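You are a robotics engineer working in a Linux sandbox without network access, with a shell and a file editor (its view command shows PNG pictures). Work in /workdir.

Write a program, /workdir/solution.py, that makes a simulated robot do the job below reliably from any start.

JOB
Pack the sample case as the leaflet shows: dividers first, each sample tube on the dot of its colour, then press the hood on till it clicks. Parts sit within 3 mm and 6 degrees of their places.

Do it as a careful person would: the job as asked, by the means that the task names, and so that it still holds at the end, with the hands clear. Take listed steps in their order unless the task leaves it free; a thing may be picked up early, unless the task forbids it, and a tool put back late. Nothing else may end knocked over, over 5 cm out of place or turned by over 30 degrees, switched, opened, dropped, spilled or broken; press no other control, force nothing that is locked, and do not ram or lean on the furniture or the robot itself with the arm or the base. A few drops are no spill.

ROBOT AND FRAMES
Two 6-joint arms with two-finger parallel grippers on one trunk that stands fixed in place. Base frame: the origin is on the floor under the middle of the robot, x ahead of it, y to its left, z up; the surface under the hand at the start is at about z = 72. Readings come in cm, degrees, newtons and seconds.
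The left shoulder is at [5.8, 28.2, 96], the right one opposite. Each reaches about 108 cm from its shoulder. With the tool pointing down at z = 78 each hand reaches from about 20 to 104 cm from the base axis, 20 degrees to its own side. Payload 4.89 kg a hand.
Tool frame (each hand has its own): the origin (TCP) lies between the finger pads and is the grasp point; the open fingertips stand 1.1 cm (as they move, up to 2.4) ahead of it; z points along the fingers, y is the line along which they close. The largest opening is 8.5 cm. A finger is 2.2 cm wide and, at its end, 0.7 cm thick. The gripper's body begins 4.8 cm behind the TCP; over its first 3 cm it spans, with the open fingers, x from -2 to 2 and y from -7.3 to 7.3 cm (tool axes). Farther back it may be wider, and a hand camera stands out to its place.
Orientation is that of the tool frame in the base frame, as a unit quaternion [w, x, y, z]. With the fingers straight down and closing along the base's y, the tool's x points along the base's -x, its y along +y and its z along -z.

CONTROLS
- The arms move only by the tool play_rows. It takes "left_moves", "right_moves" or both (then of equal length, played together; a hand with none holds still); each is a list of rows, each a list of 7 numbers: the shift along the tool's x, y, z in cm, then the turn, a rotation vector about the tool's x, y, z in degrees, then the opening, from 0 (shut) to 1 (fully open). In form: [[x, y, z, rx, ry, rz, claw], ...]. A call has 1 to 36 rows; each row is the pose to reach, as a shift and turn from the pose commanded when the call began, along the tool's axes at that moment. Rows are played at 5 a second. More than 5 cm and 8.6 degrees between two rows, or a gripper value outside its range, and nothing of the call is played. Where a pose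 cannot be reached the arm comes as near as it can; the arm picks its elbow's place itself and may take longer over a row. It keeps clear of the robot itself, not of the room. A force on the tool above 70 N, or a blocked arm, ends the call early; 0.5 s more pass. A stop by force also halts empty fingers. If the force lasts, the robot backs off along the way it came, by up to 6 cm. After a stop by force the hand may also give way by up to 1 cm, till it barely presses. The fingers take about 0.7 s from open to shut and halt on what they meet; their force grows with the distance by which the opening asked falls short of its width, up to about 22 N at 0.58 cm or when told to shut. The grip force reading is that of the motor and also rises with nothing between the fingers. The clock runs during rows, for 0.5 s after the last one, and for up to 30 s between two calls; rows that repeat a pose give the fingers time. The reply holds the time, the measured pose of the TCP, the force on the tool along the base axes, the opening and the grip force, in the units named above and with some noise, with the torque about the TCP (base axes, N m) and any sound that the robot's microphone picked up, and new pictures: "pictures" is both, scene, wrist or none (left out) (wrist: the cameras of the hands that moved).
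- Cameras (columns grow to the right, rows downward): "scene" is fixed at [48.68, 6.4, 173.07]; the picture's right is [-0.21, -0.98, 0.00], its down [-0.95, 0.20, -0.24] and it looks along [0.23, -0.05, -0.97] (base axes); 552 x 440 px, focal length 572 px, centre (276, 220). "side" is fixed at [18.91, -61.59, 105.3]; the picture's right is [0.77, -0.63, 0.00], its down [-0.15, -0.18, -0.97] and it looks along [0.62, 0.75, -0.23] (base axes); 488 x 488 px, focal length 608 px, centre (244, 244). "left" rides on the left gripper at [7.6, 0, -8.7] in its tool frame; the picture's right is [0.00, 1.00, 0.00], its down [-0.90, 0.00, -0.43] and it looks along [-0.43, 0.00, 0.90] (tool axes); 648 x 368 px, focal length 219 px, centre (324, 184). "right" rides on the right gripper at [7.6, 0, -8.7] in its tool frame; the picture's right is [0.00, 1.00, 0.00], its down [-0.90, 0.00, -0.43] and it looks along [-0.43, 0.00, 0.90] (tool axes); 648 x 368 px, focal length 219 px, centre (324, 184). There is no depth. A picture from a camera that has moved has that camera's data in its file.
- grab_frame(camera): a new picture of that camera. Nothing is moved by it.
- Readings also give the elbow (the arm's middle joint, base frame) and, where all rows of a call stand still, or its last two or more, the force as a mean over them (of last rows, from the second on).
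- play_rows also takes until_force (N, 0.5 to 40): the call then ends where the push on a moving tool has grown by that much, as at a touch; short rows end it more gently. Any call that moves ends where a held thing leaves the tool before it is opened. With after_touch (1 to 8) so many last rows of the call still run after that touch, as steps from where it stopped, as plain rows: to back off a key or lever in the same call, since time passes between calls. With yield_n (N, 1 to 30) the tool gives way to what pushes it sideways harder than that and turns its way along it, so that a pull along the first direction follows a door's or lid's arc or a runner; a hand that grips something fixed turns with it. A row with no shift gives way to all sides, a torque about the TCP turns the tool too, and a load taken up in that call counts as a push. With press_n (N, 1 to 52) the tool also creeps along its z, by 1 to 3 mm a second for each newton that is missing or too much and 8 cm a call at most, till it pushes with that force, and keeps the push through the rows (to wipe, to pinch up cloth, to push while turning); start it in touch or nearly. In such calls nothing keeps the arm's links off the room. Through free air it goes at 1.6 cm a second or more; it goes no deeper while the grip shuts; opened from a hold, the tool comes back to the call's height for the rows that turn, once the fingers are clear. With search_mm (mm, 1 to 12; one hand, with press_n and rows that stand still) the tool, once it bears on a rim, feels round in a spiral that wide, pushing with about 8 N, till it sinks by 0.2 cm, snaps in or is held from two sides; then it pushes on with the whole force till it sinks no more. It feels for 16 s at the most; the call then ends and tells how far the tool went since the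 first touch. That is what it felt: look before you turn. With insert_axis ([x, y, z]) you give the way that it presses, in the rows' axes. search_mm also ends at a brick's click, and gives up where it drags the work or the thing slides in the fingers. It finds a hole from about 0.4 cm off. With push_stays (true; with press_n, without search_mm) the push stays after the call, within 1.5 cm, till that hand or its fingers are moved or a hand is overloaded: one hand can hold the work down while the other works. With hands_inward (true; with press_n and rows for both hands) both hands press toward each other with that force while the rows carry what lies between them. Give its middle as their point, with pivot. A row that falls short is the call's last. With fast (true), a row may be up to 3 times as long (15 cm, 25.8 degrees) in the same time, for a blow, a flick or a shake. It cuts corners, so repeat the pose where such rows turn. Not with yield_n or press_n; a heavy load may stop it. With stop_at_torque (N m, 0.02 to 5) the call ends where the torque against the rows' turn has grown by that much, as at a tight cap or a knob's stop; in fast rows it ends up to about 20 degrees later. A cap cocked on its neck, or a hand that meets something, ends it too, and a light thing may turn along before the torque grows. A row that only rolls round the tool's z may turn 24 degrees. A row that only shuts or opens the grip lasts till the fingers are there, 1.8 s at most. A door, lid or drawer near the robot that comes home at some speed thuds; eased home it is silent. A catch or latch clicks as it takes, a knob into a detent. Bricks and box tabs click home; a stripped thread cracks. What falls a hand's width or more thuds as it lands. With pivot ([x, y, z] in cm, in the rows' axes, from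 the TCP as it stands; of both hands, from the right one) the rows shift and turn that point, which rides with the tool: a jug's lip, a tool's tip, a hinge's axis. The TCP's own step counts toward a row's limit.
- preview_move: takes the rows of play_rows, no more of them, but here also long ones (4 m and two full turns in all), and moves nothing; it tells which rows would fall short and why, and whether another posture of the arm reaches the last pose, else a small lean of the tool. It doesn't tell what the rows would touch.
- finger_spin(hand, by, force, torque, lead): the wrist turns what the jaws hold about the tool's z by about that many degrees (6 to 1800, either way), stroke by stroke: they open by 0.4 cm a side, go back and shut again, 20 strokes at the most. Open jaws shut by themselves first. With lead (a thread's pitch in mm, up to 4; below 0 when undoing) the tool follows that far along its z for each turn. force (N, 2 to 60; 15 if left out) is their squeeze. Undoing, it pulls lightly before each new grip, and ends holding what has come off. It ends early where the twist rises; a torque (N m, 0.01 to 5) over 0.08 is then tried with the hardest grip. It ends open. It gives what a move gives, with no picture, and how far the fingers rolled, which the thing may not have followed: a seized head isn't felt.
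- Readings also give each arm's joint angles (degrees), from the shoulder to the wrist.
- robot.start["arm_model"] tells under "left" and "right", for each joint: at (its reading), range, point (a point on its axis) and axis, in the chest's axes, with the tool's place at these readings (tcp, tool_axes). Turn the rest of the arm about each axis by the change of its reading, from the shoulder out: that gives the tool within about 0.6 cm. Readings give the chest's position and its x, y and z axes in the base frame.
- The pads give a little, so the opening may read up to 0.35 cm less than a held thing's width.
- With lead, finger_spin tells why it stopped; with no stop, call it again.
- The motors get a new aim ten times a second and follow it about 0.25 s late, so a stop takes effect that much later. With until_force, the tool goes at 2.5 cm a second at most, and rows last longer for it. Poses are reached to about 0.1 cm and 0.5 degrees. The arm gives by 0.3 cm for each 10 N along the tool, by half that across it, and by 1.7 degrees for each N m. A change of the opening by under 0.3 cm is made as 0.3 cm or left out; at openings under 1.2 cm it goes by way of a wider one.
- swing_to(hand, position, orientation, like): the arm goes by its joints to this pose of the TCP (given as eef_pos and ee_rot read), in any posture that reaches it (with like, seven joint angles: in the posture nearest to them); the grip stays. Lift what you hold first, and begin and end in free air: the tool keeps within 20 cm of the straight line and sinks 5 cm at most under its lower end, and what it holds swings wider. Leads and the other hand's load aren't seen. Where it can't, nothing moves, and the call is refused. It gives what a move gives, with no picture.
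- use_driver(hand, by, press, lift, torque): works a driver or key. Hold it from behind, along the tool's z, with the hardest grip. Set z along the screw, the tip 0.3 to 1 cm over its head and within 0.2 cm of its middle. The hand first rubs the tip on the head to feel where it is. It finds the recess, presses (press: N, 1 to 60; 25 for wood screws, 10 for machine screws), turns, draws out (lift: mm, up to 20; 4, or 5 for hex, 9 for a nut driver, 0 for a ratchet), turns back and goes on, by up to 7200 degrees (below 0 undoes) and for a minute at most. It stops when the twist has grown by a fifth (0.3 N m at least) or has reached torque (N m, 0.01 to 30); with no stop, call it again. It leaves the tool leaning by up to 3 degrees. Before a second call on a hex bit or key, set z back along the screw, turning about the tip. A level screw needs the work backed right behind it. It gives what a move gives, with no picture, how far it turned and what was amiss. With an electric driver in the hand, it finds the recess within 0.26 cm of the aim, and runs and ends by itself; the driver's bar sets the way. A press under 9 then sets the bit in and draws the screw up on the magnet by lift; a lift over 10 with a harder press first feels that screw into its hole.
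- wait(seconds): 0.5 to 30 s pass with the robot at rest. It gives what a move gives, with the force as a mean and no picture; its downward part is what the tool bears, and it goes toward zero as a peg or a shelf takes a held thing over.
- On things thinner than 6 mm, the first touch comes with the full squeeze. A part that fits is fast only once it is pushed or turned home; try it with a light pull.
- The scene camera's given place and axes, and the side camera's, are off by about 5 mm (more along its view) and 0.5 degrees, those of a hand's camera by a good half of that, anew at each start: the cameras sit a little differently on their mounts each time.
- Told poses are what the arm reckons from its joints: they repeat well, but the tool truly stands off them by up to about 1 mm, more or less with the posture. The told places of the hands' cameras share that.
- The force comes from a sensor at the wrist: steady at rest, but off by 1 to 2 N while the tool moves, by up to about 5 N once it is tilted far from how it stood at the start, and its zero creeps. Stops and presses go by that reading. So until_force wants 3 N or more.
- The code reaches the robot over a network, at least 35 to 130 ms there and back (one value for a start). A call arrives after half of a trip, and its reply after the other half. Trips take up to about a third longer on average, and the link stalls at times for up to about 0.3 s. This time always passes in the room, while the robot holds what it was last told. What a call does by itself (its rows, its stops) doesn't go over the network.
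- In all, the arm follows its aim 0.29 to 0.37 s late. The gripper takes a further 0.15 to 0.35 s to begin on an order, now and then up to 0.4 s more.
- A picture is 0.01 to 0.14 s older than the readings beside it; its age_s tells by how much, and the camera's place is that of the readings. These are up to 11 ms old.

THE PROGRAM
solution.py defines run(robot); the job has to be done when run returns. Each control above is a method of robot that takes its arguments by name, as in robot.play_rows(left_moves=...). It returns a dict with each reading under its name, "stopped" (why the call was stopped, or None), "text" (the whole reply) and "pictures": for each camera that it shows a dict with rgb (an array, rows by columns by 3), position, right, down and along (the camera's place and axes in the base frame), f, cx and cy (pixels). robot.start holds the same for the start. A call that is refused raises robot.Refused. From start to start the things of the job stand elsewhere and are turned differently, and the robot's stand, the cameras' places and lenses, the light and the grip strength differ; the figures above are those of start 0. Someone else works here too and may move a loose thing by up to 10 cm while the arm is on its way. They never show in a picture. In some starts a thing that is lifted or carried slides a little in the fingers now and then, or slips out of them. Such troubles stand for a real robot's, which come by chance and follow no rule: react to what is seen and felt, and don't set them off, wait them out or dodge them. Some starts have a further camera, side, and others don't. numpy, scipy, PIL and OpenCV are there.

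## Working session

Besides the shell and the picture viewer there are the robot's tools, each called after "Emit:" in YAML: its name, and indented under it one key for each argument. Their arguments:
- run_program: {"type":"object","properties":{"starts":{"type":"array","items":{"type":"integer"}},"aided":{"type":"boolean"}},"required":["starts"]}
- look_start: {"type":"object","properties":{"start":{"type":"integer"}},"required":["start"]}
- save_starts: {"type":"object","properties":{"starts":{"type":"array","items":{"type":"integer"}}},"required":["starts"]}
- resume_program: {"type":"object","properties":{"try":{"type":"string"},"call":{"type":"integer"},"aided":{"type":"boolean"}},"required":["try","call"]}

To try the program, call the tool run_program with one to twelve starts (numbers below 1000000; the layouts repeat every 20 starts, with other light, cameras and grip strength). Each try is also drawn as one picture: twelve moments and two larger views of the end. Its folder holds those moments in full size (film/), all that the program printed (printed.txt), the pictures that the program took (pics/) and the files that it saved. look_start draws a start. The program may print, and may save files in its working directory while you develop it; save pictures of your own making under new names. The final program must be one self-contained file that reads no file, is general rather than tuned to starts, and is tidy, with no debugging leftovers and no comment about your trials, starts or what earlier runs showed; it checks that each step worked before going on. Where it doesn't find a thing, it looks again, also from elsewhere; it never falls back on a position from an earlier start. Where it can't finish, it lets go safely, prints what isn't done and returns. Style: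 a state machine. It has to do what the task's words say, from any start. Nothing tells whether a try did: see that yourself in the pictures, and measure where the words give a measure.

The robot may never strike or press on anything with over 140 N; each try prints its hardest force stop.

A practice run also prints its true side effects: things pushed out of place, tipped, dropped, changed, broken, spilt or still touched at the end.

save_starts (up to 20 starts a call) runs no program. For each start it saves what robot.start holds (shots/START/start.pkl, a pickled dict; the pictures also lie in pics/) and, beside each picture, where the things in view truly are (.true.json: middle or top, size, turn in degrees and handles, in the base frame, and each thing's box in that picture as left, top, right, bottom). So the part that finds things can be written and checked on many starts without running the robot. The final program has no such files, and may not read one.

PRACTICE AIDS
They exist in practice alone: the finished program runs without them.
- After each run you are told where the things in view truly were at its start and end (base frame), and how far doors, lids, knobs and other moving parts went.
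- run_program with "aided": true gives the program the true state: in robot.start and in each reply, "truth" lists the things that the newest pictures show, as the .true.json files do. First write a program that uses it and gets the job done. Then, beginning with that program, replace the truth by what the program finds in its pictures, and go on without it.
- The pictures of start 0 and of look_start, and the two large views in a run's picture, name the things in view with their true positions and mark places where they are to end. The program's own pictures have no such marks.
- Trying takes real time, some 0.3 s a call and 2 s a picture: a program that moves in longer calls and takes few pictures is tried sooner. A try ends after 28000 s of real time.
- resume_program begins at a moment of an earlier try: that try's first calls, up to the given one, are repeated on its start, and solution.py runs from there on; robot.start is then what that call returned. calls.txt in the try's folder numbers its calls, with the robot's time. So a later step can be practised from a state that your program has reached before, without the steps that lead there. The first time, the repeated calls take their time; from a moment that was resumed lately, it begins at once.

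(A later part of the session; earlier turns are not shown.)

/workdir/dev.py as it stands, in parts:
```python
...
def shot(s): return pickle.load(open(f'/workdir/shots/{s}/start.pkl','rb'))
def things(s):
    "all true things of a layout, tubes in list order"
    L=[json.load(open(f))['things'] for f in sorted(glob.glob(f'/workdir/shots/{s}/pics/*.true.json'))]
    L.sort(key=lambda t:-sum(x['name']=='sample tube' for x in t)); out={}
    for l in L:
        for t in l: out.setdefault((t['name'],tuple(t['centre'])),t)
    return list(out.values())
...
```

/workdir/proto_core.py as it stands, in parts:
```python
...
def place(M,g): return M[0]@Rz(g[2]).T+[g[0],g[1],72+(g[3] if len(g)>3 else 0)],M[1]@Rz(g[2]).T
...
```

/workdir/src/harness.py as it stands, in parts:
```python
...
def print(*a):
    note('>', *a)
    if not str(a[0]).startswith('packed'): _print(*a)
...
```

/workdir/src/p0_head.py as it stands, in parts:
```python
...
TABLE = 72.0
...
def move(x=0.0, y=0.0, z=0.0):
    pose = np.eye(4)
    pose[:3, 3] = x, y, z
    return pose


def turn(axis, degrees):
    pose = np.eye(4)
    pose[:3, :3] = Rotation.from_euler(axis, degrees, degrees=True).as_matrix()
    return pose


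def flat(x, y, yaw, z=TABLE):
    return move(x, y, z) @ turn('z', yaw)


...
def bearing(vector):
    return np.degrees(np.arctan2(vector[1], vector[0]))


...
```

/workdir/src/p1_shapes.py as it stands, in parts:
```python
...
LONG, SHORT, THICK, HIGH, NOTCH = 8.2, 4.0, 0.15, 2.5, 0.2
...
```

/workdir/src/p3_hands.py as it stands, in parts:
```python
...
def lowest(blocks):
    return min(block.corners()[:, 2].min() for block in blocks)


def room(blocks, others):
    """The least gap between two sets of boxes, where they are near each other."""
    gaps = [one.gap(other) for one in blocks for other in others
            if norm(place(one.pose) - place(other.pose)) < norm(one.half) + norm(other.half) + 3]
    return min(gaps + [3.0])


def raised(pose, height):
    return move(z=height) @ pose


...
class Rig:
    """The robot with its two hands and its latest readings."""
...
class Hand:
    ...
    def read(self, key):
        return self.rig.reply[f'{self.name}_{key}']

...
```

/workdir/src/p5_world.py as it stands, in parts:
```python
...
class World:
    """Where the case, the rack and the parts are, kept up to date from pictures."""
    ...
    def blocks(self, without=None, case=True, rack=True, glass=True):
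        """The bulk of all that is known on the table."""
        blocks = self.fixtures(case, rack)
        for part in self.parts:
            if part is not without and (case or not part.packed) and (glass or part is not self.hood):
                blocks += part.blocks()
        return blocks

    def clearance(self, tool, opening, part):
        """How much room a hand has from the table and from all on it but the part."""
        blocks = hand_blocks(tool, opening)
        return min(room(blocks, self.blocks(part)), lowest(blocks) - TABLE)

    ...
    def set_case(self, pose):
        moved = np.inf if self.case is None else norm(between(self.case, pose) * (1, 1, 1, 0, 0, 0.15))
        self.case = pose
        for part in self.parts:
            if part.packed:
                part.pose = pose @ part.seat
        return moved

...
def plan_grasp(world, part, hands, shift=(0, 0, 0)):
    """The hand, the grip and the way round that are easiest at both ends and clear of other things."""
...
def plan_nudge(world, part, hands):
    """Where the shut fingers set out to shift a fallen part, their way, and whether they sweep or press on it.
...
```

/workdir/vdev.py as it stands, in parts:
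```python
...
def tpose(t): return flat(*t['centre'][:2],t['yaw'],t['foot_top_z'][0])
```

Emit:
run_program:
  starts: [164,165,166,167,168,169,170,171,172,173]
  aided: true

```text
start 164: the program ran to its end; ended at 602 s after 118 calls; force stops 0; side effects: none; picture: runs/048_start164/film.png
truly, at the start (base frame, cm): sample case middle [71.8, 11.8, 73.5], turned 91.0 degrees; long divider middle [71.6, -3.0, 73.7], turned 8.0 degrees; short divider middle [72.9, -11.9, 73.7], turned 8.0 degrees; short divider middle [72.5, -9.0, 73.7], turned 8.0 degrees; short divider middle [72.0, -6.0, 73.7], turned 8.0 degrees; sample tube middle [50.7, 27.1, 75.3], turned 85.0 degrees; sample tube middle [60.4, 33.3, 75.3], turned -53.0 degrees; sample tube middle [77.7, 27.9, 75.3], turned 150.0 degrees; sample tube middle [68.3, 34.0, 75.3], turned 155.0 degrees; sample tube middle [92.9, 38.8, 75.3], turned 14.0 degrees; sample tube middle [68.8, 28.2, 75.3], turned -180.0 degrees; sample tube middle [76.3, 34.4, 75.3], turned 156.0 degrees; sample tube middle [88.3, 22.8, 75.3], turned -143.0 degrees; case hood middle [86.5, 9.7, 76.1], turned -90.0 degrees; divider rack middle [72.3, -7.5, 72.6], turned 8.0 degrees; thumb nut middle [72.0, 40.7, 72.8], turned 0.0 degrees
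truly, at the end (base frame, cm): sample case middle [71.8, 11.8, 73.5], turned 91.0 degrees; long divider middle [66.6, 2.3, 73.1], turned -23.0 degrees; short divider middle [72.9, -12.0, 73.7], turned 8.0 degrees; short divider middle [72.5, -9.0, 73.7], turned 8.0 degrees; short divider middle [72.0, -6.0, 73.7], turned 8.0 degrees; sample tube middle [50.7, 27.1, 75.3], turned 85.0 degrees; sample tube middle [60.4, 33.3, 75.3], turned -53.0 degrees; sample tube middle [77.7, 27.9, 75.3], turned 150.0 degrees; sample tube middle [68.3, 34.0, 75.3], turned 155.0 degrees; sample tube middle [92.9, 38.8, 75.3], turned 14.0 degrees; sample tube middle [68.8, 28.2, 75.3], turned -180.0 degrees; sample tube middle [76.3, 34.4, 75.3], turned 156.0 degrees; sample tube middle [88.3, 22.8, 75.3], turned -143.0 degrees; case hood middle [86.5, 9.7, 76.1], turned -90.0 degrees; duster middle [70.2, -55.9, 73.7], its own corners [[74.1, -46.8, 72.1], [69.3, -54.4, 72.0], [74.0, -57.9, 74.8], [73.3, -53.0, 72.2]], 29% lying open; thumb nut middle [72.0, 40.7, 72.8], turned 0.0 degrees
carry long divider: it slipped out of the fingers
nudge long divider: it had to be moved clear first
nudge long divider: it had to be moved clear first
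hand_over long divider: it slipped out of the fingers
nudge long divider: no hand can get at it
nudge long divider: no hand can get at it
nudge long divider: no hand can get at it
nudge long divider: no hand can get at it
nudge long divider: no hand can get at it
nudge long divider: no hand can get at it
Not done: long divider, first short divider, second short divider, third short divider, black tube, red tube, yellow tube, blue tube, purple tube, orange tube, green tube, white tube, hood
calls 118 pics 84 cpu 343 t 602

start 165: the program ran to its end; ended at 740 s after 351 calls; force stops 0; side effects: none; picture: runs/048_start165/film.png
truly, at the start (base frame, cm): sample case middle [68.3, 13.2, 73.5], turned -97.0 degrees; long divider middle [70.3, -5.9, 73.7], turned 11.0 degrees; short divider middle [72.0, -14.8, 73.7], turned 11.0 degrees; short divider middle [71.4, -11.8, 73.7], turned 11.0 degrees; short divider middle [70.9, -8.9, 73.7], turned 11.0 degrees; sample tube middle [58.3, 13.5, 75.3], turned -71.0 degrees; sample tube middle [74.3, 33.7, 75.3], turned -36.0 degrees; sample tube middle [63.0, 29.2, 75.3], turned -143.0 degrees; sample tube middle [57.8, 1.0, 75.3], turned -2.0 degrees; sample tube middle [84.5, 26.7, 75.3], turned -41.0 degrees; sample tube middle [62.5, 35.8, 75.3], turned 176.0 degrees; sample tube middle [83.0, 33.5, 75.3], turned 121.0 degrees; sample tube middle [49.8, 23.2, 75.3], turned 38.0 degrees; case hood middle [81.5, 9.7, 76.1], turned -90.0 degrees; thumb nut middle [67.0, 40.7, 72.8], turned 0.0 degrees; loose plunger middle [79.6, 40.2, 73.5], turned -90.0 degrees
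truly, at the end (base frame, cm): sample case middle [68.3, 13.2, 73.5], turned -97.0 degrees; long divider middle [68.3, 13.2, 73.7], turned 83.0 degrees; short divider middle [68.8, 17.4, 73.7], turned -7.0 degrees; short divider middle [67.8, 9.1, 73.7], turned -7.0 degrees; short divider middle [68.3, 13.3, 73.7], turned -7.0 degrees; sample tube middle [71.1, 19.2, 75.8], turned -64.0 degrees; sample tube middle [70.6, 15.0, 75.8], turned -43.0 degrees; sample tube middle [70.1, 10.9, 75.8], turned -149.0 degrees; sample tube middle [69.7, 6.7, 75.8], turned 22.0 degrees; sample tube middle [67.0, 19.7, 75.8], turned -48.0 degrees; sample tube middle [66.4, 15.6, 75.8], turned 169.0 degrees; sample tube middle [66.0, 11.4, 75.8], turned 114.0 degrees; sample tube middle [65.4, 7.2, 75.8], turned 16.0 degrees; case hood middle [68.3, 13.2, 77.7], turned -97.0 degrees; duster middle [65.2, -55.9, 73.7], its own corners [[69.1, -46.8, 72.1], [64.3, -54.4, 72.0], [69.0, -57.9, 74.8], [68.3, -53.0, 72.2]], 29% lying open; thumb nut middle [67.0, 40.7, 72.8], turned 0.0 degrees
The case is packed and shut.
calls 351 pics 146 cpu 60 t 740

start 166: the program ran to its end; ended at 780 s after 373 calls; force stops 0; side effects: none; picture: runs/048_start166/film.png
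truly, at the start (base frame, cm): sample case middle [78.1, -0.3, 73.5], turned -93.0 degrees; long divider middle [76.9, -14.1, 73.7], turned 0.0 degrees; short divider middle [76.9, -23.1, 73.7], turned 0.0 degrees; short divider middle [76.9, -20.1, 73.7], turned 0.0 degrees; short divider middle [76.9, -17.1, 73.7], turned 0.0 degrees; sample tube middle [64.8, -0.7, 75.3], turned 106.0 degrees; sample tube middle [63.1, 26.1, 75.3], turned -146.0 degrees; sample tube middle [96.3, 13.9, 75.3], turned -77.0 degrees; sample tube middle [86.9, 22.7, 75.3], turned -173.0 degrees; sample tube middle [75.6, 20.1, 75.3], turned 142.0 degrees; sample tube middle [96.4, 31.7, 75.3], turned 160.0 degrees; sample tube middle [86.3, 15.1, 75.3], turned 149.0 degrees; sample tube middle [60.3, 6.5, 75.3], turned 30.0 degrees; case hood middle [90.8, -1.3, 76.1], turned -88.0 degrees; thumb nut middle [77.0, 30.7, 72.8], turned 0.0 degrees; plunger board middle [87.5, 39.3, 72.4], turned -90.0 degrees
truly, at the end (base frame, cm): sample case middle [78.0, -0.3, 73.5], turned -92.0 degrees; long divider middle [78.0, -0.3, 73.7], turned 87.0 degrees; short divider middle [78.2, 3.9, 73.8], turned -2.0 degrees; short divider middle [77.8, -4.5, 73.7], turned -2.0 degrees; short divider middle [78.0, -0.3, 73.7], turned -2.0 degrees; sample tube middle [80.3, 5.9, 75.8], turned 119.0 degrees; sample tube middle [80.2, 1.6, 75.8], turned -148.0 degrees; sample tube middle [80.0, -2.6, 75.8], turned -64.0 degrees; sample tube middle [79.8, -6.6, 75.8], turned 155.0 degrees; sample tube middle [76.1, 6.0, 75.8], turned 140.0 degrees; sample tube middle [76.0, 1.8, 75.8], turned 23.0 degrees; sample tube middle [75.8, -2.4, 75.8], turned 162.0 degrees; sample tube middle [75.6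, -6.4, 75.8], turned 12.0 degrees; case hood middle [78.0, -0.3, 77.7], turned -92.0 degrees; duster middle [75.2, -65.9, 73.7], its own corners [[79.1, -56.8, 72.1], [74.3, -64.4, 72.0], [79.0, -67.9, 74.8], [78.3, -63.0, 72.2]], 29% lying open
carry green tube: it slipped out of the fingers
The case is packed and shut.
calls 373 pics 155 cpu 76 t 780

start 167: the program ran to its end; ended at 782 s after 377 calls; force stops 0; side effects: none; picture: runs/048_start167/film.png
truly, at the start (base frame, cm): sample case middle [72.5, 4.5, 73.5], turned -92.0 degrees; long divider middle [64.4, -11.6, 73.7], turned 25.0 degrees; short divider middle [68.2, -19.8, 73.7], turned 25.0 degrees; short divider middle [66.9, -17.1, 73.7], turned 25.0 degrees; short divider middle [65.7, -14.3, 73.7], turned 25.0 degrees; sample tube middle [51.9, 9.0, 75.3], turned 126.0 degrees; sample tube middle [88.9, 18.9, 75.3], turned 32.0 degrees; sample tube middle [79.7, 18.5, 75.3], turned 13.0 degrees; sample tube middle [62.5, 18.1, 75.3], turned -117.0 degrees; sample tube middle [81.0, 27.5, 75.3], turned -158.0 degrees; sample tube middle [72.3, 23.0, 75.3], turned -91.0 degrees; sample tube middle [92.1, 35.6, 75.3], turned -179.0 degrees; sample tube middle [63.2, 9.8, 75.3], turned -160.0 degrees; case hood middle [85.7, -5.6, 76.1], turned -94.0 degrees; divider rack middle [66.3, -15.7, 72.6], turned 25.0 degrees; thumb nut middle [72.0, 35.7, 72.8], turned 0.0 degrees
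truly, at the end (base frame, cm): sample case middle [72.5, 4.6, 73.5], turned -92.0 degrees; long divider middle [72.5, 4.6, 73.7], turned 88.0 degrees; short divider middle [72.7, 8.8, 73.7], turned -3.0 degrees; short divider middle [72.3, 0.4, 73.7], turned -2.0 degrees; short divider middle [72.5, 4.6, 73.7], turned -2.0 degrees; sample tube middle [74.9, 10.8, 75.8], turned 124.0 degrees; sample tube middle [74.7, 6.5, 75.8], turned 44.0 degrees; sample tube middle [74.5, 2.4, 75.8], turned 26.0 degrees; sample tube middle [74.3, -1.8, 75.8], turned -104.0 degrees; sample tube middle [70.6, 11.0, 75.8], turned -160.0 degrees; sample tube middle [70.5, 6.7, 75.8], turned 47.0 degrees; sample tube middle [70.3, 2.6, 75.8], turned 164.0 degrees; sample tube middle [70.1, -1.7, 75.8], turned -163.0 degrees; case hood middle [72.5, 4.6, 77.7], turned -92.0 degrees; duster middle [70.2, -60.9, 73.7], its own corners [[74.1, -51.8, 72.1], [69.3, -59.4, 72.0], [74.0, -62.9, 74.8], [73.3, -58.0, 72.2]], 29% lying open; thumb nut middle [72.0, 35.7, 72.8], turned 0.0 degrees
carry green tube: it slipped out of the fingers
The case is packed and shut.
calls 377 pics 155 cpu 74 t 782

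start 168: the program ran to its end; ended at 697 s after 344 calls; force stops 0; side effects: none; picture: runs/048_start168/film.png
truly, at the start (base frame, cm): sample case middle [68.7, 11.0, 73.5], turned -91.0 degrees; long divider middle [63.0, -7.1, 73.7], turned 18.0 degrees; short divider middle [65.7, -15.6, 73.7], turned 18.0 degrees; short divider middle [64.8, -12.8, 73.7], turned 18.0 degrees; short divider middle [63.9, -9.9, 73.7], turned 18.0 degrees; sample tube middle [50.9, 25.7, 75.3], turned 149.0 degrees; sample tube middle [82.4, 25.7, 75.3], turned 77.0 degrees; sample tube middle [88.8, 37.1, 75.3], turned 159.0 degrees; sample tube middle [52.7, 18.6, 75.3], turned 143.0 degrees; sample tube middle [60.5, 30.6, 75.3], turned -144.0 degrees; sample tube middle [53.8, 7.7, 75.3], turned 59.0 degrees; sample tube middle [75.9, 27.8, 75.3], turned 2.0 degrees; sample tube middle [80.0, 17.2, 75.3], turned 101.0 degrees; case hood middle [81.9, 3.2, 76.1], turned 82.0 degrees; divider rack middle [64.3, -11.4, 72.6], turned 18.0 degrees; thumb nut middle [67.0, 40.7, 72.8], turned 0.0 degrees
truly, at the end (base frame, cm): sample case middle [68.7, 11.0, 73.5], turned -91.0 degrees; long divider middle [68.7, 11.0, 73.7], turned 89.0 degrees; short divider middle [68.8, 15.2, 73.7], turned -1.0 degrees; short divider middle [68.7, 6.8, 73.7], turned -1.0 degrees; short divider middle [68.7, 11.0, 73.7], turned -1.0 degrees; sample tube middle [70.9, 17.3, 75.8], turned 133.0 degrees; sample tube middle [70.9, 13.1, 75.8], turned 76.0 degrees; sample tube middle [70.8, 8.8, 75.8], turned 158.0 degrees; sample tube middle [70.7, 4.7, 75.8], turned 98.0 degrees; sample tube middle [66.7, 17.4, 75.8], turned -145.0 degrees; sample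 tube middle [66.6, 13.2, 75.8], turned 73.0 degrees; sample tube middle [66.6, 8.9, 75.8], turned 0.0 degrees; sample tube middle [66.4, 4.7, 75.8], turned 101.0 degrees; case hood middle [68.7, 11.0, 77.7], turned 89.0 degrees; duster middle [65.2, -55.9, 73.7], its own corners [[69.1, -46.8, 72.1], [64.3, -54.4, 72.0], [69.0, -57.9, 74.8], [68.3, -53.0, 72.2]], 29% lying open; thumb nut middle [67.0, 40.7, 72.8], turned 0.0 degrees
The case is packed and shut.
calls 344 pics 144 cpu 43 t 697

start 169: the program ran to its end; ended at 743 s after 353 calls; force stops 0; side effects: none; picture: runs/048_start169/film.png
truly, at the start (base frame, cm): sample case middle [72.6, 1.9, 73.5], turned -2.0 degrees; long divider middle [82.2, -14.0, 73.7], turned -3.0 degrees; short divider middle [81.7, -23.0, 73.7], turned -3.0 degrees; short divider middle [81.8, -20.0, 73.7], turned -3.0 degrees; short divider middle [82.0, -17.0, 73.7], turned -3.0 degrees; sample tube middle [99.2, 29.5, 75.3], turned 178.0 degrees; sample tube middle [61.4, 29.4, 75.3], turned -7.0 degrees; sample tube middle [72.3, -7.8, 75.3], turned 118.0 degrees; sample tube middle [76.4, 22.2, 75.3], turned -161.0 degrees; sample tube middle [86.3, 20.3, 75.3], turned -156.0 degrees; sample tube middle [73.9, 15.1, 75.3], turned -27.0 degrees; sample tube middle [56.9, 0.5, 75.3], turned -102.0 degrees; sample tube middle [54.2, 13.1, 75.3], turned -125.0 degrees; case hood middle [92.0, 1.0, 76.1], turned -85.0 degrees; thumb nut middle [77.0, 30.7, 72.8], turned 0.0 degrees; divider rack middle [81.9, -18.5, 72.6], turned -3.0 degrees
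truly, at the end (base frame, cm): sample case middle [72.6, 1.9, 73.5], turned -3.0 degrees; long divider middle [72.6, 1.9, 73.7], turned -3.0 degrees; short divider middle [68.4, 2.1, 73.7], turned 87.0 degrees; short divider middle [76.8, 1.7, 73.7], turned 87.0 degrees; short divider middle [72.6, 1.9, 73.7], turned 87.0 degrees; sample tube middle [66.4, 4.3, 75.8], turned 160.0 degrees; sample tube middle [70.7, 4.1, 75.8], turned -25.0 degrees; sample tube middle [74.8, 3.8, 75.8], turned 130.0 degrees; sample tube middle [79.0, 3.6, 75.8], turned -179.0 degrees; sample tube middle [66.1, 0.1, 75.8], turned -159.0 degrees; sample tube middle [70.4, -0.1, 75.8], turned -14.0 degrees; sample tube middle [74.6, -0.4, 75.8], turned -76.0 degrees; sample tube middle [78.8, -0.6, 75.8], turned -113.0 degrees; case hood middle [72.6, 1.9, 77.7], turned -3.0 degrees; duster middle [75.2, -65.9, 73.7], its own corners [[79.1, -56.8, 72.1], [74.3, -64.4, 72.0], [79.0, -67.9, 74.8], [78.3, -63.0, 72.2]], 29% lying open
The case is packed and shut.
calls 353 pics 144 cpu 68 t 743

start 170: the program ran to its end; ended at 704 s after 341 calls; force stops 0; side effects: none; picture: runs/048_start170/film.png
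truly, at the start (base frame, cm): sample case middle [60.4, 9.5, 73.5], turned 145.0 degrees; long divider middle [65.0, -7.0, 73.7], turned 10.0 degrees; short divider middle [66.6, -15.9, 73.7], turned 10.0 degrees; short divider middle [66.1, -12.9, 73.7], turned 10.0 degrees; short divider middle [65.5, -10.0, 73.7], turned 10.0 degrees; sample tube middle [84.0, 23.6, 75.3], turned 21.0 degrees; sample tube middle [70.9, 31.4, 75.3], turned 154.0 degrees; sample tube middle [53.2, 24.0, 75.3], turned 139.0 degrees; sample tube middle [70.8, 25.1, 75.3], turned -7.0 degrees; sample tube middle [85.6, 39.0, 75.3], turned -156.0 degrees; sample tube middle [77.3, 23.7, 75.3], turned -124.0 degrees; sample tube middle [59.3, 40.1, 75.3], turned 55.0 degrees; sample tube middle [59.7, 24.2, 75.3], turned -165.0 degrees; case hood middle [80.8, 10.1, 76.1], turned -98.0 degrees; thumb nut middle [67.0, 40.7, 72.8], turned 0.0 degrees; divider rack middle [65.8, -11.5, 72.6], turned 10.0 degrees
truly, at the end (base frame, cm): sample case middle [60.4, 9.5, 73.5], turned 145.0 degrees; long divider middle [60.4, 9.5, 73.7], turned -35.0 degrees; short divider middle [63.8, 7.1, 73.7], turned 55.0 degrees; short divider middle [56.9, 11.9, 73.7], turned 55.0 degrees; short divider middle [60.4, 9.5, 73.7], turned 55.0 degrees; sample tube middle [64.3, 4.2, 75.8], turned 3.0 degrees; sample tube middle [60.9, 6.5, 75.8], turned 134.0 degrees; sample tube middle [57.4, 8.9, 75.8], turned 120.0 degrees; sample tube middle [53.9, 11.3, 75.8], turned -27.0 degrees; sample tube middle [66.8, 7.6, 75.8], turned 169.0 degrees; sample tube middle [63.3, 10.0, 75.8], turned -158.0 degrees; sample tube middle [59.8, 12.4, 75.8], turned 5.0 degrees; sample tube middle [56.4, 14.8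, 75.8], turned 160.0 degrees; case hood middle [60.4, 9.5, 77.7], turned -35.0 degrees; duster middle [65.2, -55.9, 73.7], its own corners [[69.1, -46.8, 72.1], [64.3, -54.4, 72.0], [69.0, -57.9, 74.8], [68.3, -53.0, 72.2]], 29% lying open; thumb nut middle [67.0, 40.7, 72.8], turned 0.0 degrees
The case is packed and shut.
calls 341 pics 144 cpu 47 t 704

start 171: the program ran to its end; ended at 694 s after 350 calls; force stops 0; side effects: none; picture: runs/048_start171/film.png
truly, at the start (base frame, cm): sample case middle [67.0, -1.7, 73.5], turned -90.0 degrees; long divider middle [73.5, -15.9, 73.7], turned -1.0 degrees; short divider middle [73.4, -24.9, 73.7], turned -1.0 degrees; short divider middle [73.4, -21.9, 73.7], turned -1.0 degrees; short divider middle [73.5, -18.9, 73.7], turned -1.0 degrees; sample tube middle [94.3, 25.5, 75.3], turned 35.0 degrees; sample tube middle [83.3, 23.5, 75.3], turned -1.0 degrees; sample tube middle [82.9, 14.0, 75.3], turned -82.0 degrees; sample tube middle [53.0, 13.8, 75.3], turned -59.0 degrees; sample tube middle [67.0, 21.3, 75.3], turned -96.0 degrees; sample tube middle [68.8, 13.2, 75.3], turned -124.0 degrees; sample tube middle [75.8, 24.2, 75.3], turned 68.0 degrees; sample tube middle [57.1, -2.7, 75.3], turned -12.0 degrees; case hood middle [84.1, -0.8, 76.1], turned -97.0 degrees; thumb nut middle [67.0, 30.7, 72.8], turned 0.0 degrees; divider rack middle [73.5, -20.4, 72.6], turned -1.0 degrees
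truly, at the end (base frame, cm): sample case middle [67.0, -1.7, 73.5], turned -90.0 degrees; long divider middle [67.0, -1.7, 73.7], turned 90.0 degrees; short divider middle [67.0, 2.5, 73.7], turned 0.0 degrees; short divider middle [67.0, -1.7, 73.7], turned 0.0 degrees; short divider middle [67.0, -5.9, 73.7], turned 0.0 degrees; sample tube middle [69.1, 4.5, 75.8], turned 35.0 degrees; sample tube middle [69.1, 0.5, 75.8], turned -1.0 degrees; sample tube middle [69.0, -3.9, 75.8], turned -66.0 degrees; sample tube middle [69.1, -8.0, 75.8], turned -104.0 degrees; sample tube middle [64.9, 4.5, 75.8], turned -96.0 degrees; sample tube middle [64.8, 0.4, 75.8], turned -108.0 degrees; sample tube middle [64.8, -3.8, 75.8], turned 68.0 degrees; sample tube middle [64.9, -8.0, 75.8], turned -12.0 degrees; case hood middle [67.0, -1.7, 77.7], turned -90.0 degrees; duster middle [65.2, -65.9, 73.7], its own corners [[69.1, -56.8, 72.1], [64.3, -64.4, 72.0], [69.0, -67.9, 74.8], [68.3, -63.0, 72.2]], 29% lying open; thumb nut middle [67.0, 30.7, 72.8], turned 0.0 degrees
The case is packed and shut.
calls 350 pics 144 cpu 44 t 694

start 172: the program ran to its end; ended at 687 s after 351 calls; force stops 0; side effects: none; picture: runs/048_start172/film.png
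truly, at the start (base frame, cm): sample case middle [54.1, 0.9, 73.5], turned 1.0 degrees; long divider middle [60.0, -9.7, 73.7], turned 16.0 degrees; short divider middle [62.5, -18.3, 73.7], turned 16.0 degrees; short divider middle [61.7, -15.4, 73.7], turned 16.0 degrees; short divider middle [60.8, -12.5, 73.7], turned 16.0 degrees; sample tube middle [69.6, 20.3, 75.3], turned -49.0 degrees; sample tube middle [67.7, 29.5, 75.3], turned -78.0 degrees; sample tube middle [82.9, 18.2, 75.3], turned -77.0 degrees; sample tube middle [58.9, 27.3, 75.3], turned 35.0 degrees; sample tube middle [58.9, 16.8, 75.3], turned -119.0 degrees; sample tube middle [87.2, 38.2, 75.3], turned -175.0 degrees; sample tube middle [80.6, 24.6, 75.3], turned -9.0 degrees; sample tube middle [68.3, 1.5, 75.3], turned 180.0 degrees; case hood middle [81.4, 3.8, 76.1], turned -95.0 degrees; thumb nut middle [67.0, 35.7, 72.8], turned 0.0 degrees; divider rack middle [61.3, -14.0, 72.6], turned 16.0 degrees
truly, at the end (base frame, cm): sample case middle [54.1, 0.9, 73.5], turned 1.0 degrees; long divider middle [54.0, 0.9, 73.7], turned 1.0 degrees; short divider middle [49.9, 0.8, 73.7], turned 91.0 degrees; short divider middle [58.2, 0.9, 73.7], turned 91.0 degrees; short divider middle [54.0, 0.9, 73.7], turned 91.0 degrees; sample tube middle [47.7, 2.8, 75.8], turned -62.0 degrees; sample tube middle [51.9, 2.9, 75.8], turned -107.0 degrees; sample tube middle [56.1, 3.0, 75.8], turned -91.0 degrees; sample tube middle [60.3, 3.1, 75.8], turned 7.0 degrees; sample tube middle [47.7, -1.3, 75.8], turned -103.0 degrees; sample tube middle [51.9, -1.3, 75.8], turned -175.0 degrees; sample tube middle [56.2, -1.2, 75.8], turned -8.0 degrees; sample tube middle [60.3, -1.1, 75.8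], turned -149.0 degrees; case hood middle [54.1, 0.9, 77.7], turned 1.0 degrees; duster middle [65.2, -60.9, 73.7], its own corners [[69.1, -51.8, 72.1], [64.3, -59.4, 72.0], [69.0, -62.9, 74.8], [68.3, -58.0, 72.2]], 29% lying open; thumb nut middle [67.0, 35.7, 72.8], turned 0.0 degrees
The case is packed and shut.
calls 351 pics 144 cpu 57 t 687

start 173: the program ran to its end; ended at 720 s after 348 calls; force stops 0; side effects: none; picture: runs/048_start173/film.png
truly, at the start (base frame, cm): sample case middle [69.4, -0.1, 73.5], turned -94.0 degrees; long divider middle [65.9, -16.7, 73.7], turned 9.0 degrees; short divider middle [67.3, -25.6, 73.7], turned 9.0 degrees; short divider middle [66.8, -22.7, 73.7], turned 9.0 degrees; short divider middle [66.3, -19.7, 73.7], turned 9.0 degrees; sample tube middle [69.2, 12.9, 75.3], turned 12.0 degrees; sample tube middle [77.3, 17.1, 75.3], turned 77.0 degrees; sample tube middle [77.1, 23.2, 75.3], turned 159.0 degrees; sample tube middle [54.8, 28.2, 75.3], turned -14.0 degrees; sample tube middle [46.7, 6.4, 75.3], turned -138.0 degrees; sample tube middle [55.9, 10.8, 75.3], turned -125.0 degrees; sample tube middle [71.1, 21.7, 75.3], turned -78.0 degrees; sample tube middle [63.6, 21.4, 75.3], turned 103.0 degrees; case hood middle [82.1, -0.5, 76.1], turned -95.0 degrees; divider rack middle [66.6, -21.2, 72.6], turned 9.0 degrees; thumb nut middle [67.0, 30.7, 72.8], turned 0.0 degrees
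truly, at the end (base frame, cm): sample case middle [69.5, -0.1, 73.5], turned -94.0 degrees; long divider middle [69.4, -0.1, 73.7], turned 86.0 degrees; short divider middle [69.8, 4.1, 73.7], turned -4.0 degrees; short divider middle [69.2, -4.3, 73.7], turned -4.0 degrees; short divider middle [69.5, -0.1, 73.7], turned -4.0 degrees; sample tube middle [71.9, 6.0, 75.8], turned 9.0 degrees; sample tube middle [71.6, 1.9, 75.8], turned 74.0 degrees; sample tube middle [71.4, -2.3, 75.8], turned 154.0 degrees; sample tube middle [71.0, -6.5, 75.8], turned -18.0 degrees; sample tube middle [67.7, 6.4, 75.8], turned -111.0 degrees; sample tube middle [67.4, 2.2, 75.8], turned -114.0 degrees; sample tube middle [67.2, -2.0, 75.8], turned -82.0 degrees; sample tube middle [66.9, -6.2, 75.8], turned 69.0 degrees; case hood middle [69.5, -0.1, 77.7], turned -94.0 degrees; duster middle [65.2, -65.9, 73.7], its own corners [[69.1, -56.8, 72.1], [64.3, -64.4, 72.0], [69.0, -67.9, 74.8], [68.3, -63.0, 72.2]], 29% lying open; thumb nut middle [67.0, 30.7, 72.8], turned 0.0 degrees
The case is packed and shut.
calls 348 pics 144 cpu 43 t 720
```

```bash
cd /workdir && grep -v "^  find .* tube\|^  find hood\|short divider \[" runs/048_start164/notes.txt | cut -c1-210 | sed -n 8,110p
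```

```text
  find long divider [16, 17, 18, 19] True .18+.13 .90+.82 .90+.82 .27+.53 .90+.82 .90+.74 .99+.90 err[ 0.06 -0.09  0.03] tilt 1.9/0
CHOOSE  right #24 t=68
LOCATE long divider right #24 t=68
  plan ('left', 'cost 1.5 slant 2 width 0.3', True) cpu 0.3
  find long divider [20, 21] True .14+-.02 .92+.96 1.00+.98 err[ 0.08 -0.04  0.05] tilt 0.2/0
PICK long divider left #26 t=86
  plan ('left', 'cost 0.9 slant 0 width 0.3', True) cpu 0.1
  refine long divider [22] True 1.00+.97 err[ 0.09 -0.02  0.11] tilt 0.4/0
CARRY long divider left #31 t=96
   #32 l [71.71 -3.01 83.75] F [-0.1, 0.4, -0.1] T [-0.04, -0.02, -0.01] gap 0.0 stopped in row 6 (left hand): the held thing left the tool;  []
TROUBLE it slipped out of the fingers
> carry long divider: it slipped out of the fingers
RECOVER long divider left #32 t=98
SEEK long divider left #32 t=98
  case [23, 24, 25] 0.04 .96+.79 err[0.05 0.01 0.01] tilt 0.0/0
  fallen 0.69+0.96 0.82+0.73 0.59+0.74 0.69+0.96 0.81+0.95 0.59+0.75 0.68+0.96 0.79+0.97 0.68+0.96
  find long divider [23, 24, 25] True .24+.21 .71+.96 .74+.57 .36+.78 .35+.80 .34+.79 .37+.78 err[ 0.   -0.    0.02] tilt 130.2/130 LOOSE
LOCATE long divider left #36 t=110
  plan None cpu 1.3
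  fallen 0.69+0.98 0.85+0.74 0.54+0.76 0.69+0.97 0.86+0.74 0.61+0.75 0.71+0.98 0.79+0.98 0.68+0.97
  find long divider [26, 27, 28] True .19+.15 .99+.85 .60+.53 .30+.75 .40+.72 .34+.75 .39+.74 err[ 0.   -0.09 -0.04] tilt 123.6/130 LOOSE
PICK long divider right #39 t=132
  plan None cpu 1.4
NUDGE long divider right #39 t=132
TROUBLE it had to be moved clear first
> nudge long divider: it had to be moved clear first
RECOVER long divider right #43 t=159
SEEK long divider right #44 t=160
  case [29, 30, 31] 0.01 .97+.85 err[0.05 0.02 0.01] tilt 0.0/0
  find long divider [29, 30, 31] True .27+.23 1.00+.94 .48+.29 .53+.52 .53+.53 .52+.58 .49+.64 err[-0.02 -0.03  0.08] tilt 89.7/90 LOOSE
LOCATE long divider right #47 t=167
  plan None cpu 1.4
  find long divider [32, 33, 34] True .21+.15 1.00+.84 .38+.40 .39+.64 .42+.63 .40+.66 .35+.51 err[-0.02 -0.02  0.05] tilt 90.1/90 LOOSE
PICK long divider right #50 t=182
  plan None cpu 1.5
NUDGE long divider right #50 t=182
   #53 l [71.39 -0.69 74.66] F [-0.3, 0.3, 2.5] T [-0.02, 0.05, 0.0] gap 0.0 stopped in row 20 (left hand): force was asked; the commande []
   #54 l [71.38 -0.69 74.66] F [-1.3, 0.6, 5.1] T [0.01, -0.03, 0.0] gap 0.0  []
   #55 l [66.97 -1.27 74.67] F [0.9, 1.0, 4.9] T [-0.01, 0.05, 0.01] gap 0.0  []
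TROUBLE it had to be moved clear first
> nudge long divider: it had to be moved clear first
RECOVER long divider left #55 t=221
SEEK long divider left #56 t=222
  case [35, 36, 37] 0.02 .96+.84 err[0.04 0.   0.01] tilt 0.0/0
  find long divider [35, 36, 37] True .23+.23 .99+.93 .53+.17 .53+.60 .53+.60 .42+.41 .42+.43 err[-0.    0.01  0.07] tilt 89.5/90 LOOSE
LOCATE long divider left #60 t=234
  plan ('right', 'cost 23.2 slant 0 width 2.5', False) cpu 0.7
  find long divider [38, 39, 40] True .31+.21 .99+.95 .48+.13 .32+.66 .42+.62 .30+.54 .25+.55 err[0.01 0.01 0.04] tilt 89.8/90 LOOSE
PICK long divider right #63 t=249
  plan ('right', 'cost 23.1 slant 0 width 2.5', False) cpu 0.8
  refine long divider [41] True .90+.79 err[0.01 0.01 0.04] tilt 89.8/90
   #67 r [60.46 -2.25 74.31] F [0.2, -0.2, 1.0] T [-0.02, 0.0, 0.03] gap 3.37 stopped in row 10 (right hand): force was asked; the command []
HAND_OVER long divider right #69 t=271
   #70 r [60.45 -2.28 83.86] F [0.0, 0.3, -0.3] T [-0.06, -0.01, 0.01] gap 0.0 stopped in row 7 (right hand): the held thing left the tool; []
TROUBLE it slipped out of the fingers
> hand_over long divider: it slipped out of the fingers
RECOVER long divider right #70 t=273
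SEEK long divider right #70 t=273
  case [42, 43, 44] 0.02 .96+.79 err[0.06 0.01 0.01] tilt 0.0/0
  fallen 0.96+0.97 0.84+0.97 0.83+0.97 0.95+0.97 0.83+0.97 0.83+0.97 0.95+0.97 0.83+0.97 0.83+0.97
  find long divider [42, 43, 44] True .25+.26 .99+.98 .63+-.00 .44+.78 .44+.79 .34+.59 .32+.60 err[ 0.07 -0.02 -0.02] tilt 138.9/143 LOOSE
LOCATE long divider right #73 t=279
  plan None cpu 0.0
  fallen 0.75+0.86 0.57+0.88 0.67+0.70 0.75+0.86 0.75+0.85 0.67+0.81 0.75+0.86 0.75+0.86 0.75+0.86
  find long divider [45, 46, 47] True .15+.03 .99+.86 .33+.01 .45+.62 .44+.65 .36+.55 .34+.51 err[ 0.09 -0.02  0.02] tilt 141.7/143 LOOSE
PICK long divider left #77 t=304
  plan None cpu 0.0
NUDGE long divider left #77 t=304
TROUBLE no hand can get at it
> nudge long divider: no hand can get at it
RECOVER long divider left #77 t=304
SEEK long divider left #77 t=304
  case [48, 49, 50] 0.06 .98+.85 err[0.1  0.06 0.01] tilt 0.0/0
  fallen 0.72+0.90 0.56+0.74 0.61+0.67 0.72+0.90 0.54+0.80 0.59+0.65 0.72+0.90 0.72+0.90 0.59+0.65
  find long divider [48, 49, 50] True .16+.18 .99+.93 .39+.02 .39+.65 .38+.68 .33+.52 .31+.54 err[ 0.08 -0.01  0.03] tilt 141.4/143 LOOSE
LOCATE long divider left #80 t=327
  plan None cpu 0.0
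  fallen 0.77+0.87 0.66+0.88 0.64+0.65 0.77+0.87 0.77+0.87 0.64+0.64 0.77+0.87 0.77+0.87 0.63+0.66
  find long divider [51, 52, 53] True .14+.09 1.00+.86 .35+.00 .43+.64 .44+.62 .33+.49 .32+.50 err[ 0.09 -0.03  0.02] tilt 141.7/143 LOOSE
PICK long divider left #83 t=347
  plan None cpu 0.0
NUDGE long divider left #83 t=347
TROUBLE no hand can get at it
> nudge long divider: no hand can get at it
RECOVER long divider left #83 t=347
SEEK long divider left #83 t=347
  case [54, 55, 56, 57, 58, 59] 0.06 .96+.77 err[0.05 0.03 0.01] tilt 0.0/0
  fallen 0.78+0.85 0.79+0.83 0.48+0.53 0.79+0.83 0.79+0.83 0.42+0.53 0.79+0.83 0.79+0.83 0.36+0.55
  find long divider [54, 55, 56, 57, 58, 59] True .23+.16 .93+.89 .77+-.01 .48+.68 .48+.64 .37+.60 .38+.59 err[ 0.08 -0.06 -0.05] tilt 141.0/143 LOOSE
LOCATE long divider left #91 t=385
  plan None cpu 0.0
  fallen 0.74+0.86 0.63+0.88 0.66+0.60 0.74+0.86 0.75+0.87 0.65+0.60 0.74+0.86 0.74+0.86 0.65+0.60
  find long divider [60, 61, 62] True .13+.06 .99+.86 .38+.00 .45+.61 .46+.63 .39+.51 .36+.56 err[ 0.08 -0.02  0.  ] tilt 141.6/143 LOOSE
PICK long divider left #94 t=422
  plan None cpu 0.0
NUDGE long divider left #94 t=422
TROUBLE no hand can get at it
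> nudge long divider: no hand can get at it
RECOVER long divider left #94 t=422
SEEK long divider left #94 t=422
  case [63, 64, 65] 0.05 .98+.85 err[0.09 0.05 0.01] tilt 0.0/0
  fallen 0.70+0.91 0.57+0.85 0.55+0.78 0.70+0.91 0.70+0.92 0.55+0.84 0.70+0.91 0.70+0.91 0.70+0.91
  find long divider [63, 64, 65] True .16+.17 .99+.93 .42+.00 .39+.72 .36+.68 .35+.53 .34+.52 err[ 0.11 -0.01  0.06] tilt 141.3/143 LOOSE
```

View /workdir/runs/048_start164/film.png

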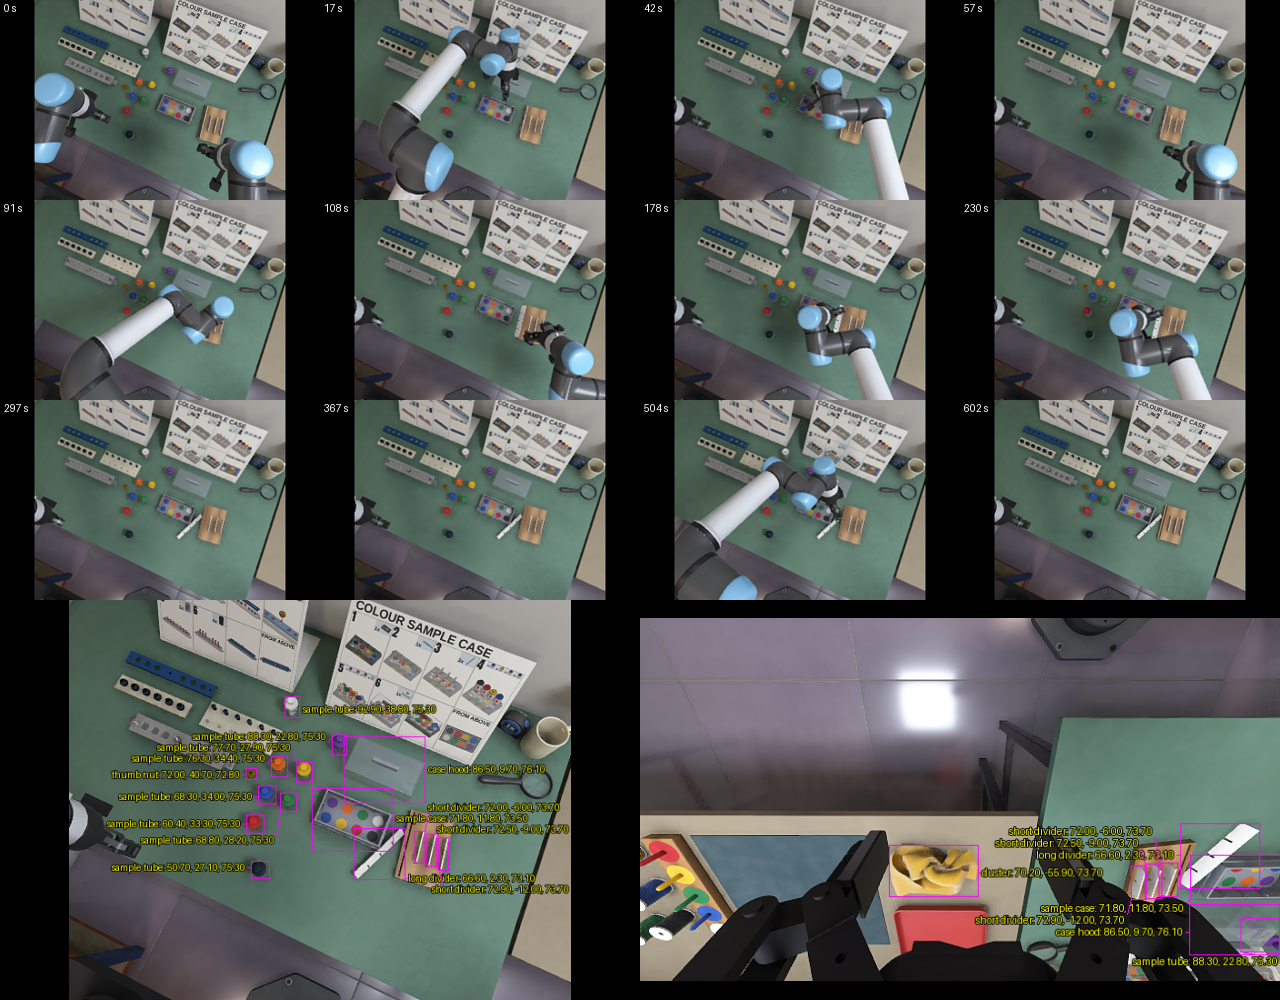

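```bash
cd /workdir && cat > t_lean.py <<'E'
"""t_lean.py KIND N [variant.py]: sampled resting poses beside things: is there a grip or a nudge?"""
import os; os.environ['OMP_NUM_THREADS']=os.environ['OPENBLAS_NUM_THREADS']='1'
exec(open('ldev.py').read())
from multiprocessing import Pool
from collections import Counter
for a in sys.argv[3:]:
    if a.endswith('.py'): exec(open(a).read())
def scene(n,KIND):
    rng=np.random.default_rng(n); k=n%20
    class R: start=shot(k)
    rig=Rig(R); w=World(); T=things(k); g=lambda n:[t for t in T if t['name'].endswith(n)]
    if not g('divider rack'): return
    w.case=tpose(g('sample case')[0]); w.rack=tpose(g('divider rack')[0])
    for p,t in zip(w.parts,g('long divider')+g('short divider')+g('sample tube')+g('case hood')): p.pose=tpose(t)
    i=rng.integers(4) if KIND=='div' else rng.integers(4,12)
    if KIND=='div' and rng.random()<.2: i=0
    for p in w.parts[:i]: p.packed=True
    w.set_case(w.case); part=w.parts[i]; part.shape=part.loose
    aims=[w.case,w.case,w.rack,w.rack,w.hood.pose] if KIND=='div' else [w.case,w.case,w.hood.pose]+[p.pose for p in w.parts[i+1:12]][:4]
    aim=aims[rng.integers(len(aims))]
    yaw=bearing(aim[:,0])+(90*rng.integers(4) if rng.random()<.6 else rng.uniform(0,360))
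    base=flat(*place(aim)[:2],yaw)@move(rng.uniform(-7,7)*(1 if KIND=='div' else .5))
    if KIND=='div':
        lean=rng.uniform(15,70) if rng.random()<.7 else 90
        att=turn('x',lean)@(move(z=HIGH)@turn('x',180) if rng.random()<.5 else np.eye(4))
    else:
        lean=90; att=turn('z',rng.choice([0,180,rng.uniform(0,360)]))@part.rests[0]
    others=w.blocks(part); last=None
    for d in np.arange(16,0,-.1):
        part.pose=base@move(y=d)@att; part.pose=raised(part.pose,TABLE-lowest(part.blocks()))
        if room(part.blocks(),others)<0:
            if last is not None: break
        else: last=part.pose
    else: return
    part.pose=last
    return rig,w,part,lean
def one(n):
    s=scene(n,sys.argv[1])
    if s is None: return
    rig,w,part,lean=s
    if plan_grasp(w,part,rig.hands).hand: return n,part.name,lean,'grip'
    (c,h,_,tool),way,sweeps=plan_nudge(w,part,rig.hands)
    if not h: return n,part.name,lean,'NONE'
    free=min(w.clearance(move(*f*place(way))@tool,0,part) for f in (.33,.67,1))
    return n,part.name,lean,('sweep' if sweeps else 'drag')+(' BLOCKED' if free<-.25 else '')
if __name__=='__main__':
    with Pool(2) as p: Rs=[r for r in p.map(one,range(int(sys.argv[2])),2) if r]
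    print(Counter((r[1].split()[-2] if 'div' in r[1] else '',bool(r[2]==90),r[3]) for r in Rs).most_common())
    print([(r[0],round(r[2]),r[3][:5]) for r in Rs if r[3]=='NONE' or 'BLOCK' in r[3]][:30])
E
time timeout 570 python t_lean.py div 200
```

```text
[(('short', False, 'grip'), 29), (('short', True, 'grip'), 22), (('short', False, 'NONE'), 18), (('long', False, 'NONE'), 14), (('long', False, 'sweep'), 10), (('short', False, 'sweep'), 9), (('long', True, 'grip'), 8), (('long', False, 'grip'), 6), (('short', True, 'drag'), 5), (('short', True, 'NONE'), 4), (('long', True, 'drag'), 3), (('short', False, 'sweep BLOCKED'), 1)]
[(4, 59, 'NONE'), (5, 37, 'NONE'), (8, 39, 'NONE'), (10, 53, 'NONE'), (14, 57, 'NONE'), (20, 20, 'sweep'), (31, 18, 'NONE'), (36, 44, 'NONE'), (41, 43, 'NONE'), (49, 58, 'NONE'), (51, 59, 'NONE'), (60, 68, 'NONE'), (64, 69, 'NONE'), (67, 32, 'NONE'), (72, 47, 'NONE'), (82, 90, 'NONE'), (90, 53, 'NONE'), (98, 30, 'NONE'), (102, 64, 'NONE'), (104, 90, 'NONE'), (108, 41, 'NONE'), (111, 59, 'NONE'), (112, 60, 'NONE'), (118, 52, 'NONE'), (120, 45, 'NONE'), (122, 57, 'NONE'), (134, 90, 'NONE'), (136, 67, 'NONE'), (149, 42, 'NONE'), (171, 37, 'NONE')]
real	2m29.110s
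user	4m51.855s
sys	0m0.287s
```

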